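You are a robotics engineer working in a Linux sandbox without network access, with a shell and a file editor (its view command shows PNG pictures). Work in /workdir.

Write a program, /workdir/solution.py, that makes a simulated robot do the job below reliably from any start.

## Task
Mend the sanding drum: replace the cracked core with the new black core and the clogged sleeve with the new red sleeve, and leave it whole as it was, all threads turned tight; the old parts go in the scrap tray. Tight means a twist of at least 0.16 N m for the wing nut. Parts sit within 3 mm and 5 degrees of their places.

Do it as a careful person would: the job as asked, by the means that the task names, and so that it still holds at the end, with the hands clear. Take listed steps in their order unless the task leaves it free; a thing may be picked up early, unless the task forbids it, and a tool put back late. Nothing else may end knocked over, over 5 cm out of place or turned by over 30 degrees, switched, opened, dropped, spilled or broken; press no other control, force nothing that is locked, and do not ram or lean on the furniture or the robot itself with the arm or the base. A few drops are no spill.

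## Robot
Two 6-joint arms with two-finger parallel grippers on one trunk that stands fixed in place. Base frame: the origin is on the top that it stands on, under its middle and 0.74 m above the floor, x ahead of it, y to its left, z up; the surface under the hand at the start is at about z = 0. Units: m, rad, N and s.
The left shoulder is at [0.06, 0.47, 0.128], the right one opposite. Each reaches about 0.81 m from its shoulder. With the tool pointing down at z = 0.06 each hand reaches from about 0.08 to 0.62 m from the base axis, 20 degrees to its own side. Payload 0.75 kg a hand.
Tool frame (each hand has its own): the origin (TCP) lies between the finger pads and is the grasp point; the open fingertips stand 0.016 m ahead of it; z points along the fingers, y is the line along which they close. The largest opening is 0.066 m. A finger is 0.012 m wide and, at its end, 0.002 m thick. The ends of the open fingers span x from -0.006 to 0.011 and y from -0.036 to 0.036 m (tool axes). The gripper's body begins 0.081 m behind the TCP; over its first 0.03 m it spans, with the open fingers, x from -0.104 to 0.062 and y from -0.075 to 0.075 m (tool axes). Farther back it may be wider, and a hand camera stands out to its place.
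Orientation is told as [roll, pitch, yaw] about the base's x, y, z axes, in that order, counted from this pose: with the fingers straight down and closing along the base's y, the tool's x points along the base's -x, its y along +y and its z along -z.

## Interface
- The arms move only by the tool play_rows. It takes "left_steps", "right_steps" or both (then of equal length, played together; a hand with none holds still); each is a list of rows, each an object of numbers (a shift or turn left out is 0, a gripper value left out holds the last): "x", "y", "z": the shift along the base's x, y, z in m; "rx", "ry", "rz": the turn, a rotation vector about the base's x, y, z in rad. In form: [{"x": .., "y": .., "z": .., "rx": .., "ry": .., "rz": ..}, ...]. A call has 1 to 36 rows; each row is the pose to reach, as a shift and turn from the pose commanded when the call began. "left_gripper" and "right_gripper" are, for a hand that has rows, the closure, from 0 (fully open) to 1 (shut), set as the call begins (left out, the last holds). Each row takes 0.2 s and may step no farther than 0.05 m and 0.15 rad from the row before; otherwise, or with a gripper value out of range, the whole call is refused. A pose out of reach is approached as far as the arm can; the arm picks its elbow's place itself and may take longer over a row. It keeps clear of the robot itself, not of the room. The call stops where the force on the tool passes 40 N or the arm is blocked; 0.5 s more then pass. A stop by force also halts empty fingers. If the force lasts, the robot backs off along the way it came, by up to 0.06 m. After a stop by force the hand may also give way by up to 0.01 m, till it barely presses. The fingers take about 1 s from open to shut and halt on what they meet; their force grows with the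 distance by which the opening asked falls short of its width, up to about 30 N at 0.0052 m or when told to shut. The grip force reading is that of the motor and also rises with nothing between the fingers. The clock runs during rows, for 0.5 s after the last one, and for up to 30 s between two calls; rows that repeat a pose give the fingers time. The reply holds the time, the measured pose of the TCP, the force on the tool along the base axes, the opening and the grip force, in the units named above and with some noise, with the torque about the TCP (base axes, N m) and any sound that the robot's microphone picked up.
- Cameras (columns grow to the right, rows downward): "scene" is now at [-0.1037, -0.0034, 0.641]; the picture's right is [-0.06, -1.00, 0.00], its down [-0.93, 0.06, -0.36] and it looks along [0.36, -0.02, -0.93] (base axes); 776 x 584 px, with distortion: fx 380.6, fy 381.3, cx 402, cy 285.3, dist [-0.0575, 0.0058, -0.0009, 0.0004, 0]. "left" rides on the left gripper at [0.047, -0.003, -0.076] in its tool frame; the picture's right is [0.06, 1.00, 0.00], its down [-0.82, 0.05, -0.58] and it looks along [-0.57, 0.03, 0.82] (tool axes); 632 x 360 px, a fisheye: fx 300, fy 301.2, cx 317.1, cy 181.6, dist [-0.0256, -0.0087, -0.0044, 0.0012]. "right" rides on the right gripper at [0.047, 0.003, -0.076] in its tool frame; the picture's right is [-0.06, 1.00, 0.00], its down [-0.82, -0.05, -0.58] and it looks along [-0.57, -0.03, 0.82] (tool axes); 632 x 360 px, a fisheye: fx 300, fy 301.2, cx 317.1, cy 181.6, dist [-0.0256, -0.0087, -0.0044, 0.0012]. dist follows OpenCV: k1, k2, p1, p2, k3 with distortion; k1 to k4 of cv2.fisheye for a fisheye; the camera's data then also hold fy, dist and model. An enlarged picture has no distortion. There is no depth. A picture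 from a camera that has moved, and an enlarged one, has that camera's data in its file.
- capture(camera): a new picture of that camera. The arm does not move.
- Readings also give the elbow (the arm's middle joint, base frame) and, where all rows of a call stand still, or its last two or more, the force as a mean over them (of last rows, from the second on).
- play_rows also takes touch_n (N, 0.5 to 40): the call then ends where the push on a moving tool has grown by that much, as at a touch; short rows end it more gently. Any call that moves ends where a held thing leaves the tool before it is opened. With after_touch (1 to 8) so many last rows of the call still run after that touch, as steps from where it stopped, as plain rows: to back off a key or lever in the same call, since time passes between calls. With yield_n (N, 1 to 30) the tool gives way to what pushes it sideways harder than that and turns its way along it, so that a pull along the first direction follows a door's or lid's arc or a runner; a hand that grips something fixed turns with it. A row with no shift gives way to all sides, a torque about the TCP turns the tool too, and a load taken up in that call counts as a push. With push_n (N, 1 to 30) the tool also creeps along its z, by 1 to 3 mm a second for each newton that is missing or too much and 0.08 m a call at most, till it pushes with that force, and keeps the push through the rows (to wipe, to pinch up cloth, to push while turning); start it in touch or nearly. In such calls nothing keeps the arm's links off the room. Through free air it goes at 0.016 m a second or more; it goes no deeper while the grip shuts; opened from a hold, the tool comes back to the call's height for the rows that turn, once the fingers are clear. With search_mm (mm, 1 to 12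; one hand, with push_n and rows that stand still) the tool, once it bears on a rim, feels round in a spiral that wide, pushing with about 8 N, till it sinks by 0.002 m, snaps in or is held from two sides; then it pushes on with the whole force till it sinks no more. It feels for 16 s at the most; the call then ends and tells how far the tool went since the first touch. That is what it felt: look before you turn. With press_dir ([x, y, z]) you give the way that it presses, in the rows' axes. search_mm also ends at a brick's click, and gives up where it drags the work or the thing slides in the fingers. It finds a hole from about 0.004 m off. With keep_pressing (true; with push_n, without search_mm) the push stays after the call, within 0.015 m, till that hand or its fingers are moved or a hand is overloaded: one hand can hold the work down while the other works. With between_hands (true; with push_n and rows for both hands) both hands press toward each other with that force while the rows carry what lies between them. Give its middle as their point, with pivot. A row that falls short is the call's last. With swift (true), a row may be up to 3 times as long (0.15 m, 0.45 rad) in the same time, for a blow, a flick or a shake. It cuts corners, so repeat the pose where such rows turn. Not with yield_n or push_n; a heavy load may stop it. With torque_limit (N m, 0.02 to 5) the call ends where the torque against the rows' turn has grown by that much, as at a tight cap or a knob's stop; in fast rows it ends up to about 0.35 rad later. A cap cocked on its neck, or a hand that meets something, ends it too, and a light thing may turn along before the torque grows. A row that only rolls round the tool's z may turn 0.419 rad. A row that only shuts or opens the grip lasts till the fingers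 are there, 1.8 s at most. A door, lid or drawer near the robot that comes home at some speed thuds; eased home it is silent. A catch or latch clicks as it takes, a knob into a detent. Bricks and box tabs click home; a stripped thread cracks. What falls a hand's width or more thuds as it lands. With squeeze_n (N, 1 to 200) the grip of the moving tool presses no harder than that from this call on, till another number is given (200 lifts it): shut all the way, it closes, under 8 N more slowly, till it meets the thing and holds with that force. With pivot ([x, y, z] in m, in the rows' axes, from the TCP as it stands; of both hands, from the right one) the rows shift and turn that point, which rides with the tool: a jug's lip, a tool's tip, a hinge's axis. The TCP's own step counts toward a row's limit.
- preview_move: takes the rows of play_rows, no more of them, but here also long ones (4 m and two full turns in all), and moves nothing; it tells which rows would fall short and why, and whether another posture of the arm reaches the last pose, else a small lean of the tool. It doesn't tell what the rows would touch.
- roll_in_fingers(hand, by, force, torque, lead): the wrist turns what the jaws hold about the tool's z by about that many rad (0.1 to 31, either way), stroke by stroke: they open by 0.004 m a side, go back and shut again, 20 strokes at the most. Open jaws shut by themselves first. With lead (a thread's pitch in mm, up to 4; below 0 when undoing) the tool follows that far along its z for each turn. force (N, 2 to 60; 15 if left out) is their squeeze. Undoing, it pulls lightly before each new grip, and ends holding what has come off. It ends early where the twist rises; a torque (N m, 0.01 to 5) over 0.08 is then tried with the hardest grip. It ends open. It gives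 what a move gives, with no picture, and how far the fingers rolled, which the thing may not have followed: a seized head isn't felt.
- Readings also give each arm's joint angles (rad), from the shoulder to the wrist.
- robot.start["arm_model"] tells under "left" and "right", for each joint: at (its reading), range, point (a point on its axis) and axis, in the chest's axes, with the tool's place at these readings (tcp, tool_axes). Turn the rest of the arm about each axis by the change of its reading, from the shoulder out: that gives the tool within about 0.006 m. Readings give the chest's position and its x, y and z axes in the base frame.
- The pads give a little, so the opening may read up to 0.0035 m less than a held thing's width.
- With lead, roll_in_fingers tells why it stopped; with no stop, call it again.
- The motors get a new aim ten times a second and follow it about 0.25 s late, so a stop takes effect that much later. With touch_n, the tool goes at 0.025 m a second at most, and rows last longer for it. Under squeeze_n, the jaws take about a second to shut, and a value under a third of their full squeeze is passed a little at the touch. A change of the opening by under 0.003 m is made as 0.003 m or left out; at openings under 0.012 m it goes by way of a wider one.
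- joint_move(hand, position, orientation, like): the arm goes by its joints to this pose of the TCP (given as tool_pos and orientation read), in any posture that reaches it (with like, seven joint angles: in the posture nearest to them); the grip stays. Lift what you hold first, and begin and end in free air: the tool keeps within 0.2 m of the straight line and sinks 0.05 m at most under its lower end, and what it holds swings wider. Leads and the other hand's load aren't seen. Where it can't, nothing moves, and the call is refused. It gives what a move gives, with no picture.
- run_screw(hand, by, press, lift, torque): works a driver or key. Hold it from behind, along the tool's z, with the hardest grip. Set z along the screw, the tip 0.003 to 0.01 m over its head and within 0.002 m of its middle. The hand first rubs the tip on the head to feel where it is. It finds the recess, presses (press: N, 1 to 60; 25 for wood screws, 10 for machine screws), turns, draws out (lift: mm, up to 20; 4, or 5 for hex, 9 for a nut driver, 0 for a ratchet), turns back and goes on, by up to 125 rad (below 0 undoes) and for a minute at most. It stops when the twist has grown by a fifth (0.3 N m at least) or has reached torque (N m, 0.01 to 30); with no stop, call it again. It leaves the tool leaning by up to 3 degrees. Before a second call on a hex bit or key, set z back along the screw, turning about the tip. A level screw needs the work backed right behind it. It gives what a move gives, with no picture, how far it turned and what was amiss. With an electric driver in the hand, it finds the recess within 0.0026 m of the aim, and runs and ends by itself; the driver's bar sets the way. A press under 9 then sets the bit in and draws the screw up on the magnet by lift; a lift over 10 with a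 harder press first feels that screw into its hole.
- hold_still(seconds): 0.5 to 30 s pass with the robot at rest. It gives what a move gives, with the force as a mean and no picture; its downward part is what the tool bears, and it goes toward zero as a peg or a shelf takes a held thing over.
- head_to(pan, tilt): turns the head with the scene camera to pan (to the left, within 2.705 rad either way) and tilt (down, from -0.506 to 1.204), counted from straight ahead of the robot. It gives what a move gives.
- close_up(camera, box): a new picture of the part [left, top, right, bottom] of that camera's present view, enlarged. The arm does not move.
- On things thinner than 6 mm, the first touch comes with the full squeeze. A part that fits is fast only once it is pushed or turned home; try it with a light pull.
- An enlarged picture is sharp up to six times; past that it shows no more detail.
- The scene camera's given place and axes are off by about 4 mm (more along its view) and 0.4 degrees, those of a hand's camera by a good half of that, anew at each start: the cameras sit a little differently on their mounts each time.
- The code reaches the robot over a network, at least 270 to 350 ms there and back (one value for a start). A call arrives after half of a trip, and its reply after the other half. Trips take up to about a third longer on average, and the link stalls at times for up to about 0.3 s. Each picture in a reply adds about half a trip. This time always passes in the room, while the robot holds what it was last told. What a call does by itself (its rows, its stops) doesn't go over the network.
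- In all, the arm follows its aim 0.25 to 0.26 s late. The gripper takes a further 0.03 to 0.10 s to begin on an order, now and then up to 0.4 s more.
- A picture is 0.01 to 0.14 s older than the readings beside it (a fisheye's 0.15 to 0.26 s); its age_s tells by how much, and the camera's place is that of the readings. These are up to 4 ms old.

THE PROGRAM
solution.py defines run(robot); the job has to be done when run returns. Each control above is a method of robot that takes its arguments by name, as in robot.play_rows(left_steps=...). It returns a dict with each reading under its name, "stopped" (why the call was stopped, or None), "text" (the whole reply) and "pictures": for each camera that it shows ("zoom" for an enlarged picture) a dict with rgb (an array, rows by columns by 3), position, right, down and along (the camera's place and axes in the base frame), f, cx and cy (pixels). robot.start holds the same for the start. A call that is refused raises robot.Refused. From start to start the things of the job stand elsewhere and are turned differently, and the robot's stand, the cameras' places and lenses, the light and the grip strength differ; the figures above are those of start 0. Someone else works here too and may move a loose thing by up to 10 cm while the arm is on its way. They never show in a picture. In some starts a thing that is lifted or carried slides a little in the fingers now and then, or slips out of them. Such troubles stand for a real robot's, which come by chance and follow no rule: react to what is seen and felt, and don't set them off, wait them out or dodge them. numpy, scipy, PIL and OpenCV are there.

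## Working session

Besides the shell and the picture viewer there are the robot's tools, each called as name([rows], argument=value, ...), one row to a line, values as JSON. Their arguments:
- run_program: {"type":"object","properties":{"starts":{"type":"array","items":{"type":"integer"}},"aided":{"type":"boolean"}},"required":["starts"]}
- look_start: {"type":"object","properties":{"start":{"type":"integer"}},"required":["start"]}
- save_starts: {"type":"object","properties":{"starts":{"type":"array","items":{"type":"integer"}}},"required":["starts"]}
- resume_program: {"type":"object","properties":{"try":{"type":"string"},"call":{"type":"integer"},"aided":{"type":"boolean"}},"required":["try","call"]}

Start 0 reads:
time: 0.0
left_tool_pos: [0.3498, 0.3317, 0.3109]
left_orientation: [0.007, 0.012, -0.002]
left_force: [0.3, 0.5, -0.7]
left_torque: [-0.01, 0.0, -0.02]
left_grip_width: 0.066
left_finger_force: 0.1
left_joint angles: [0.445, -0.084, 0.0, 1.389, 0.0, 1.85, 0.443]
left_elbow: [0.0911, 0.455, 0.432]
right_tool_pos: [0.3005, -0.4702, 0.3252]
right_orientation: [-0.002, 0.012, -0.003]
right_force: [0.7, -0.2, -0.8]
right_torque: [-0.03, -0.01, 0.02]
right_grip_width: 0.066
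right_finger_force: 0.2
right_joint angles: [0.0, -0.333, 0.0, 1.585, -0.002, 1.902, 0.002]
right_elbow: [0.0179, -0.4701, 0.4311]
chest position: [0.0001, -0.0001, 0.1281]
chest axes: [[1.0, 0.0, 0.0], [0.0, 1.0, 0.0], [0.0, 0.0, 1.0]]
head pan, tilt: [-0.061, 1.201]
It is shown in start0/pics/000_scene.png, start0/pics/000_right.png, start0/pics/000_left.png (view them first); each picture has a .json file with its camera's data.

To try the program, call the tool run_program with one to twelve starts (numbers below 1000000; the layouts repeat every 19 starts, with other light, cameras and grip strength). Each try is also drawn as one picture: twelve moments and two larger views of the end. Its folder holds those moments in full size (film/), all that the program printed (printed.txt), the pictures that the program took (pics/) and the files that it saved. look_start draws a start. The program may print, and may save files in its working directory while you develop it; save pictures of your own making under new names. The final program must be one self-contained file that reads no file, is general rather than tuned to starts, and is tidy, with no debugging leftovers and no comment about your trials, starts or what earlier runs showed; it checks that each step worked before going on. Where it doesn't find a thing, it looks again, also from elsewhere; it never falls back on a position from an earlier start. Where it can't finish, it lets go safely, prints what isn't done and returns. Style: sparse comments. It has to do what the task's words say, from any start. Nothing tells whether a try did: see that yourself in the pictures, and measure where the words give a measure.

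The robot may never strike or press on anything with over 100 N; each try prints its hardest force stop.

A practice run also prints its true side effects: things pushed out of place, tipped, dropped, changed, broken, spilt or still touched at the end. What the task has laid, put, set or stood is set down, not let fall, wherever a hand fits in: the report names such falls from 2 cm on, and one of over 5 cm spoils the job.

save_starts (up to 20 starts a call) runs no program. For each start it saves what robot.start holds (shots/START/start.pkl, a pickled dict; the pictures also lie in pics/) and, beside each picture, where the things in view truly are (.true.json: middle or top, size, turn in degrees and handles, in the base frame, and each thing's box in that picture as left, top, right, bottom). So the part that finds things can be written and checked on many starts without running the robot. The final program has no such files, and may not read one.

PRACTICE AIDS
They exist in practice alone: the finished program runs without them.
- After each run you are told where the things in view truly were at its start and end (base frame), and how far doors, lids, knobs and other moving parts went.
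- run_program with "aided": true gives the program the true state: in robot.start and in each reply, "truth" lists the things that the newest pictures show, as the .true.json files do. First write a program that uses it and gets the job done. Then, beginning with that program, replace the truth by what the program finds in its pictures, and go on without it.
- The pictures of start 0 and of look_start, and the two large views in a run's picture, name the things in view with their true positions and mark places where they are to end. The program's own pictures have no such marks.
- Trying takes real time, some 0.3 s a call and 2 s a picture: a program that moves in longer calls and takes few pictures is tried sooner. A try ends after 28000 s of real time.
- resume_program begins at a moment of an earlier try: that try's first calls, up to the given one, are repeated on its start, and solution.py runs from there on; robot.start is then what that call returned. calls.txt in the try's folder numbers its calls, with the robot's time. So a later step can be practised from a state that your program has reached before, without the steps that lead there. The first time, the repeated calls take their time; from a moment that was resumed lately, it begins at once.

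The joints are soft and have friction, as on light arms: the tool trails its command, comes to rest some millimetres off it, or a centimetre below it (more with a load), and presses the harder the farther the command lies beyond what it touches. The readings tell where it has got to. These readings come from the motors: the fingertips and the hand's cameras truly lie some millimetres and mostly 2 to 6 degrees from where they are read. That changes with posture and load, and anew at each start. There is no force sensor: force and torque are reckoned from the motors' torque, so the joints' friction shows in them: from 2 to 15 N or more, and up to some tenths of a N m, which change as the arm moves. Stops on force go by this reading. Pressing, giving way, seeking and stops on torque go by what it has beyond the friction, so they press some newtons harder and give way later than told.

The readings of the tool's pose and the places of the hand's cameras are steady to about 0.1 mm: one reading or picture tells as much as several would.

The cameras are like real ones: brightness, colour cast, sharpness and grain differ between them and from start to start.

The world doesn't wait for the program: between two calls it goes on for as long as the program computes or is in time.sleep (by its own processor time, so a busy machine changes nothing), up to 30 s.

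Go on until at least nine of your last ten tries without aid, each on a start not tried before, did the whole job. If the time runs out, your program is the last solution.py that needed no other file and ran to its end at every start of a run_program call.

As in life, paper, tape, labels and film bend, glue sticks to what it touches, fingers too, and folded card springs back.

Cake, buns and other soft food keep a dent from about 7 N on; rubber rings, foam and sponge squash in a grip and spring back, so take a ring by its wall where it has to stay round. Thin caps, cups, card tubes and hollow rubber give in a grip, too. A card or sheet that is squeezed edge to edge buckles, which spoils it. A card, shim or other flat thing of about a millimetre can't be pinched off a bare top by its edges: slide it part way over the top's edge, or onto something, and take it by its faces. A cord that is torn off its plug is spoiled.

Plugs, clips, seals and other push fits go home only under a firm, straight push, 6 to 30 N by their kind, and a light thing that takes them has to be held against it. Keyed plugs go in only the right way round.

```bash
cd /workdir; ls -laR . | head -50; for f in start0/pics/*.json; do echo $f; cat $f; echo; done; nproc; free -g; python3 -c "import cv2, scipy, numpy, sys; print(cv2.__version__, scipy.__version__, numpy.__version__, sys.version)"; pip list 2>/dev/null
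```

```text
.:
total 16
drwxr-xr-x  4 agent agent 4096 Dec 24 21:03 .
drwxr-xr-x 22 root  root  4096 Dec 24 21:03 ..
drwxr-xr-x  2 agent agent 4096 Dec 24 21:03 pics
drwxr-xr-x  3 agent agent 4096 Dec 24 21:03 start0

./pics:
total 8
drwxr-xr-x 2 agent agent 4096 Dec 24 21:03 .
drwxr-xr-x 4 agent agent 4096 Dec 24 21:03 ..

./start0:
total 12
drwxr-xr-x 3 agent agent 4096 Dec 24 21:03 .
drwxr-xr-x 4 agent agent 4096 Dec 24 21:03 ..
drwxr-xr-x 2 agent agent 4096 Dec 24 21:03 pics

./start0/pics:
total 1084
drwxr-xr-x 2 agent agent   4096 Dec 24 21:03 .
drwxr-xr-x 3 agent agent   4096 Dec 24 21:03 ..
-rw-r--r-- 1 agent agent    274 Jan  1  1970 000_left.json
-rw-r--r-- 1 agent agent 320067 Jan  1  1970 000_left.png
-rw-r--r-- 1 agent agent    277 Jan  1  1970 000_right.json
-rw-r--r-- 1 agent agent 245698 Jan  1  1970 000_right.png
-rw-r--r-- 1 agent agent    277 Jan  1  1970 000_scene.json
-rw-r--r-- 1 agent agent 516349 Jan  1  1970 000_scene.png
start0/pics/000_left.json
{"position": [0.3044, 0.3285, 0.3866], "right": [-0.057, 0.9983, 0.0061], "down": [0.8231, 0.0435, 0.5662], "along": [0.565, 0.0373, -0.8243], "f": 300.0, "cx": 317.1, "cy": 181.6, "fy": 301.2, "dist": [-0.0256, -0.0087, -0.0044, 0.0012], "model": "fisheye", "age_s": 0.229}
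start0/pics/000_right.json
{"position": [0.2548, -0.4662, 0.402], "right": [0.0649, 0.9979, -0.0028], "down": [0.8228, -0.0519, 0.5659], "along": [0.5646, -0.039, -0.8245], "f": 300.0, "cx": 317.1, "cy": 181.6, "fy": 301.2, "dist": [-0.0256, -0.0087, -0.0044, 0.0012], "model": "fisheye", "age_s": 0.162}
start0/pics/000_scene.json
{"position": [-0.1037, -0.0034, 0.641], "right": [-0.0603, -0.9982, 0.0], "down": [-0.9303, 0.0562, -0.3624], "along": [0.3617, -0.0218, -0.932], "f": 380.6, "cx": 402.0, "cy": 285.3, "fy": 381.3, "dist": [-0.0575, 0.0058, -0.0009, 0.0004, 0], "model": "radial", "age_s": 0.03}
2
               total        used        free      shared  buff/cache   available
Mem:               3           0           3           0           0           3
Swap:              0           0           0
4.12.0 1.16.1 2.3.5 3.13.15 (main, Aug  5 2026, 12:25:43) [GCC 15.3.0]
```

View /workdir/start0/pics/000_scene.png

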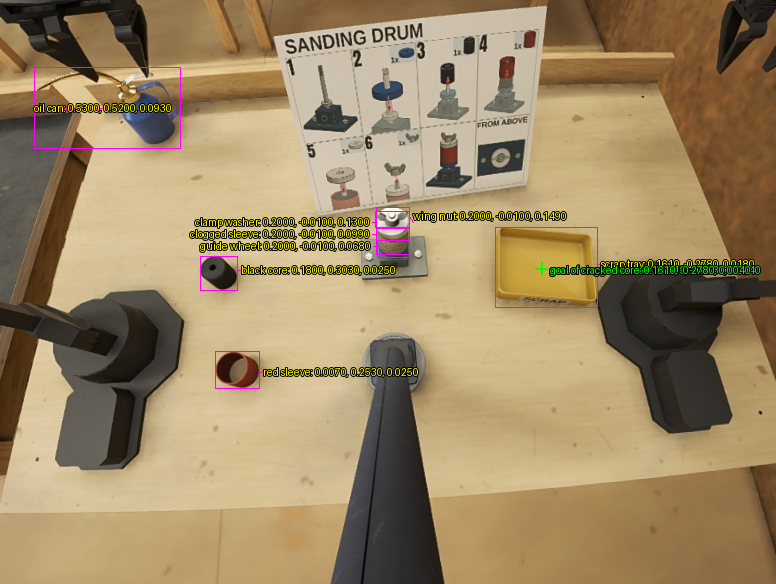

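View /workdir/start0/pics/000_right.png

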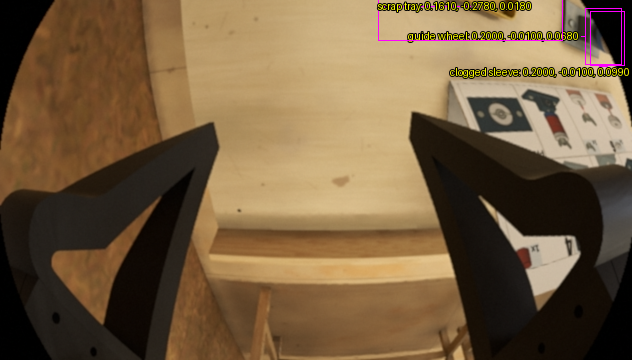

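View /workdir/start0/pics/000_left.png

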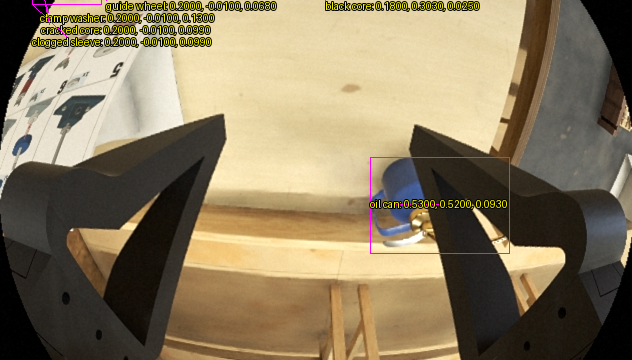

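save_starts(starts=[0,1,2,3,4,5,6,7,8,9,10,11,12,13,14,15,16,17,18])

```text
shots/0: start.pkl, pics/000_scene.true.json, pics/000_right.true.json, pics/000_left.true.json
shots/1: start.pkl, pics/000_scene.true.json, pics/000_right.true.json, pics/000_left.true.json
shots/2: start.pkl, pics/000_scene.true.json, pics/000_right.true.json, pics/000_left.true.json
shots/3: start.pkl, pics/000_scene.true.json, pics/000_right.true.json, pics/000_left.true.json
shots/4: start.pkl, pics/000_scene.true.json, pics/000_right.true.json, pics/000_left.true.json
shots/5: start.pkl, pics/000_scene.true.json, pics/000_right.true.json, pics/000_left.true.json
shots/6: start.pkl, pics/000_scene.true.json, pics/000_right.true.json, pics/000_left.true.json
shots/7: start.pkl, pics/000_scene.true.json, pics/000_right.true.json, pics/000_left.true.json
shots/8: start.pkl, pics/000_scene.true.json, pics/000_right.true.json, pics/000_left.true.json
shots/9: start.pkl, pics/000_scene.true.json, pics/000_right.true.json, pics/000_left.true.json
shots/10: start.pkl, pics/000_scene.true.json, pics/000_right.true.json, pics/000_left.true.json
shots/11: start.pkl, pics/000_scene.true.json, pics/000_right.true.json, pics/000_left.true.json
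shots/12: start.pkl, pics/000_scene.true.json, pics/000_right.true.json, pics/000_left.true.json
shots/13: start.pkl, pics/000_scene.true.json, pics/000_right.true.json, pics/000_left.true.json
shots/14: start.pkl, pics/000_scene.true.json, pics/000_right.true.json, pics/000_left.true.json
shots/15: start.pkl, pics/000_scene.true.json, pics/000_right.true.json, pics/000_left.true.json
shots/16: start.pkl, pics/000_scene.true.json, pics/000_right.true.json, pics/000_left.true.json
shots/17: start.pkl, pics/000_scene.true.json, pics/000_right.true.json, pics/000_left.true.json
shots/18: start.pkl, pics/000_scene.true.json, pics/000_right.true.json, pics/000_left.true.json
```

```bash
cd /workdir; ls -R shots/0; cat shots/0/pics/000_scene.true.json; echo; python3 -c "
import pickle, numpy as np
d=pickle.load(open('shots/0/start.pkl','rb'))
def show(d,ind=0):
    for k,v in d.items():
        if isinstance(v,dict):
            print(' '*ind+str(k)); show(v,ind+2)
        elif isinstance(v,np.ndarray) and v.size>30: print(' '*ind+str(k),v.shape,v.dtype)
        else: print(' '*ind+str(k),repr(v))
show(d)
"
```

```text
shots/0:
pics
start.pkl

shots/0/pics:
000_left.json
000_left.png
000_left.true.json
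000_right.json
000_right.png
000_right.true.json
000_scene.json
000_scene.png
000_scene.true.json
{"time_s": 0.0, "things": [{"name": "guide wheel", "centre": [0.2, -0.01, 0.068], "size": [0.053, 0.053, 0.012], "yaw": -90.0, "tilt": 0, "foot_top_z": [0.062, 0.074], "box": [377, 240, 409, 257]}, {"name": "black core", "centre": [0.18, 0.303, 0.025], "size": [0.046, 0.046, 0.05], "yaw": 166.0, "tilt": 0, "foot_top_z": [0.0, 0.05], "box": [200, 256, 237, 290]}, {"name": "red sleeve", "centre": [0.007, 0.253, 0.025], "size": [0.052, 0.052, 0.049], "yaw": -158.0, "tilt": 0, "foot_top_z": [0.0, 0.049], "box": [215, 351, 259, 388]}, {"name": "clamp washer", "centre": [0.2, -0.01, 0.13], "size": [0.051, 0.051, 0.012], "yaw": -90.0, "tilt": 0, "foot_top_z": [0.124, 0.136], "box": [376, 207, 409, 240]}, {"name": "wing nut", "centre": [0.2, -0.01, 0.149], "size": [0.048, 0.023, 0.024], "yaw": -90.0, "tilt": 0, "foot_top_z": [0.136, 0.161], "box": [375, 211, 409, 227]}, {"name": "cracked core", "centre": [0.2, -0.01, 0.099], "size": [0.046, 0.046, 0.05], "yaw": -90.0, "tilt": 0, "foot_top_z": [0.074, 0.124]}, {"name": "clogged sleeve", "centre": [0.2, -0.01, 0.099], "size": [0.052, 0.052, 0.049], "yaw": -90.0, "tilt": 0, "foot_top_z": [0.074, 0.123], "box": [376, 228, 409, 254]}, {"name": "scrap tray", "top": [0.161, -0.278, 0.004], "size": [0.16, 0.12], "yaw": -99.0}, {"name": "oil can", "centre": [0.53, 0.52, 0.093], "size": [0.186, 0.078, 0.186], "yaw": -60.0, "tilt": 0, "foot_top_z": [0.0, 0.186], "handles": [[0.575, 0.441, 0.06]], "box": [34, 67, 180, 148]}, {"name": "scrap tray", "centre": [0.161, -0.278, 0.018], "size": [0.17, 0.13, 0.035], "yaw": -99.0, "tilt": 0, "foot_top_z": [0.0, 0.035], "box": [495, 227, 597, 307]}]}
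stopped None
text 'time: 0.0\nleft_tool_pos: [0.3498, 0.3317, 0.3109]\nleft_orientation: [0.007, 0.012, -0.002]\nleft_force: [0.3, 0.5, -0.7]\nleft_torque: [-0.01, 0.0, -0.02]\nleft_grip_width: 0.066\nleft_finger_force: 0.1\nleft_joint angles: [0.445, -0.084, 0.0, 1.389, 0.0, 1.85, 0.443]\nleft_elbow: [0.0911, 0.455, 0.432]\nright_tool_pos: [0.3005, -0.4702, 0.3252]\nright_orientation: [-0.002, 0.012, -0.003]\nright_force: [0.7, -0.2, -0.8]\nright_torque: [-0.03, -0.01, 0.02]\nright_grip_width: 0.066\nright_finger_force: 0.2\nright_joint angles: [0.0, -0.333, 0.0, 1.585, -0.002, 1.902, 0.002]\nright_elbow: [0.0179, -0.4701, 0.4311]\nchest position: [0.0001, -0.0001, 0.1281]\nchest axes: [[1.0, 0.0, 0.0], [0.0, 1.0, 0.0], [0.0, 0.0, 1.0]]\nhead pan, tilt: [-0.061, 1.201]'
time 0.0
left_tool_pos [0.3498, 0.3317, 0.3109]
left_orientation [0.007, 0.012, -0.002]
left_force [0.3, 0.5, -0.7]
left_torque [-0.01, 0.0, -0.02]
left_grip_width 0.066
left_finger_force 0.1
left_joint angles [0.445, -0.084, 0.0, 1.389, 0.0, 1.85, 0.443]
left_elbow [0.0911, 0.455, 0.432]
right_tool_pos [0.3005, -0.4702, 0.3252]
right_orientation [-0.002, 0.012, -0.003]
right_force [0.7, -0.2, -0.8]
right_torque [-0.03, -0.01, 0.02]
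right_grip_width 0.066
right_finger_force 0.2
right_joint angles [0.0, -0.333, 0.0, 1.585, -0.002, 1.902, 0.002]
right_elbow [0.0179, -0.4701, 0.4311]
chest position [0.0001, -0.0001, 0.1281]
chest axes [[1.0, 0.0, 0.0], [0.0, 1.0, 0.0], [0.0, 0.0, 1.0]]
head pan, tilt [-0.061, 1.201]
pictures
  scene
    position array([-0.1037, -0.0034,  0.641 ])
    right array([-0.0603, -0.9982,  0.    ])
    down array([-0.9303,  0.0562, -0.3624])
    along array([ 0.3617, -0.0218, -0.932 ])
    f 380.6
    cx 402.0
    cy 285.3
    fy 381.3
    dist array([-0.0575,  0.0058, -0.0009,  0.0004,  0.    ])
    model 'radial'
    age_s 0.03
    rgb (584, 776, 3) uint8
  right
    position array([ 0.2548, -0.4662,  0.402 ])
    right array([ 0.0649,  0.9979, -0.0028])
    down array([ 0.8228, -0.0519,  0.5659])
    along array([ 0.5646, -0.039 , -0.8245])
    f 300.0
    cx 317.1
    cy 181.6
    fy 301.2
    dist array([-0.0256, -0.0087, -0.0044,  0.0012])
    model 'fisheye'
    age_s 0.162
    rgb (360, 632, 3) uint8
  left
    position array([0.3044, 0.3285, 0.3866])
    right array([-0.057 ,  0.9983,  0.0061])
    down array([0.8231, 0.0435, 0.5662])
    along array([ 0.565 ,  0.0373, -0.8243])
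    f 300.0
    cx 317.1
    cy 181.6
    fy 301.2
    dist array([-0.0256, -0.0087, -0.0044,  0.0012])
    model 'fisheye'
    age_s 0.229
    rgb (360, 632, 3) uint8
arm_model
  left
    at [0.44576, -0.08378, 0.0, 1.38911, -0.00052, 1.85005, 0.44401]
    range [[-3.05433, 3.05433], [-1.81514, 1.22173], [0.0, 0.0], [0.03491, 3.10669], [-3.05433, 3.05433], [-1.8326, 2.19911], [-3.05433, 3.05433]]
    point [[0.06, 0.47, -0.048], [0.06, 0.47, 0.0], [0.06, 0.47, 0.0], [0.0909, 0.4552, 0.304], [0.265, 0.372, 0.3564], [0.3521, 0.3304, 0.3827], [0.3508, 0.3311, 0.2779]]
    axis [[0.0, 0.0, -1.0], [0.4312, 0.9022, 0.0], [0.0, 0.0, 0.0], [0.4312, 0.9022, 0.0], [-0.8707, 0.4161, -0.2623], [0.4311, 0.9023, 0.0005], [0.0123, -0.0064, 0.9999]]
    slides [False, False, False, False, False, False, False]
    tcp [0.3497, 0.3317, 0.1829]
    tool_axes [[-0.9999, 0.0009, 0.0116], [0.001, 1.0, 0.0064], [-0.0115, 0.0064, -0.9999]]
  right
    at [0.00035, -0.33318, 0.0, 1.58528, -0.0014, 1.90206, 0.00244]
    range [[-3.05433, 3.05433], [-1.81514, 1.22173], [0.0, 0.0], [0.03491, 3.10669], [-3.05433, 3.05433], [-1.8326, 2.19911], [-3.05433, 3.05433]]
    point [[0.06, -0.47, -0.048], [0.06, -0.47, 0.0], [0.06, -0.47, 0.0], [0.0182, -0.47, 0.303], [0.2081, -0.47, 0.3657], [0.303, -0.4699, 0.397], [0.3017, -0.4701, 0.2923]]
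    axis [[0.0, 0.0, 1.0], [-0.0003, 1.0, 0.0], [0.0, 0.0, 0.0], [-0.0003, 1.0, 0.0], [0.9496, 0.0003, 0.3133], [0.0001, 1.0, -0.0014], [-0.0126, -0.0014, -0.9999]]
    slides [False, False, False, False, False, False, False]
    tcp [0.3006, -0.4702, 0.1973]
    tool_axes [[-0.9999, 0.0034, 0.0118], [0.0033, 1.0, -0.0014], [-0.0118, -0.0014, -0.9999]]
```

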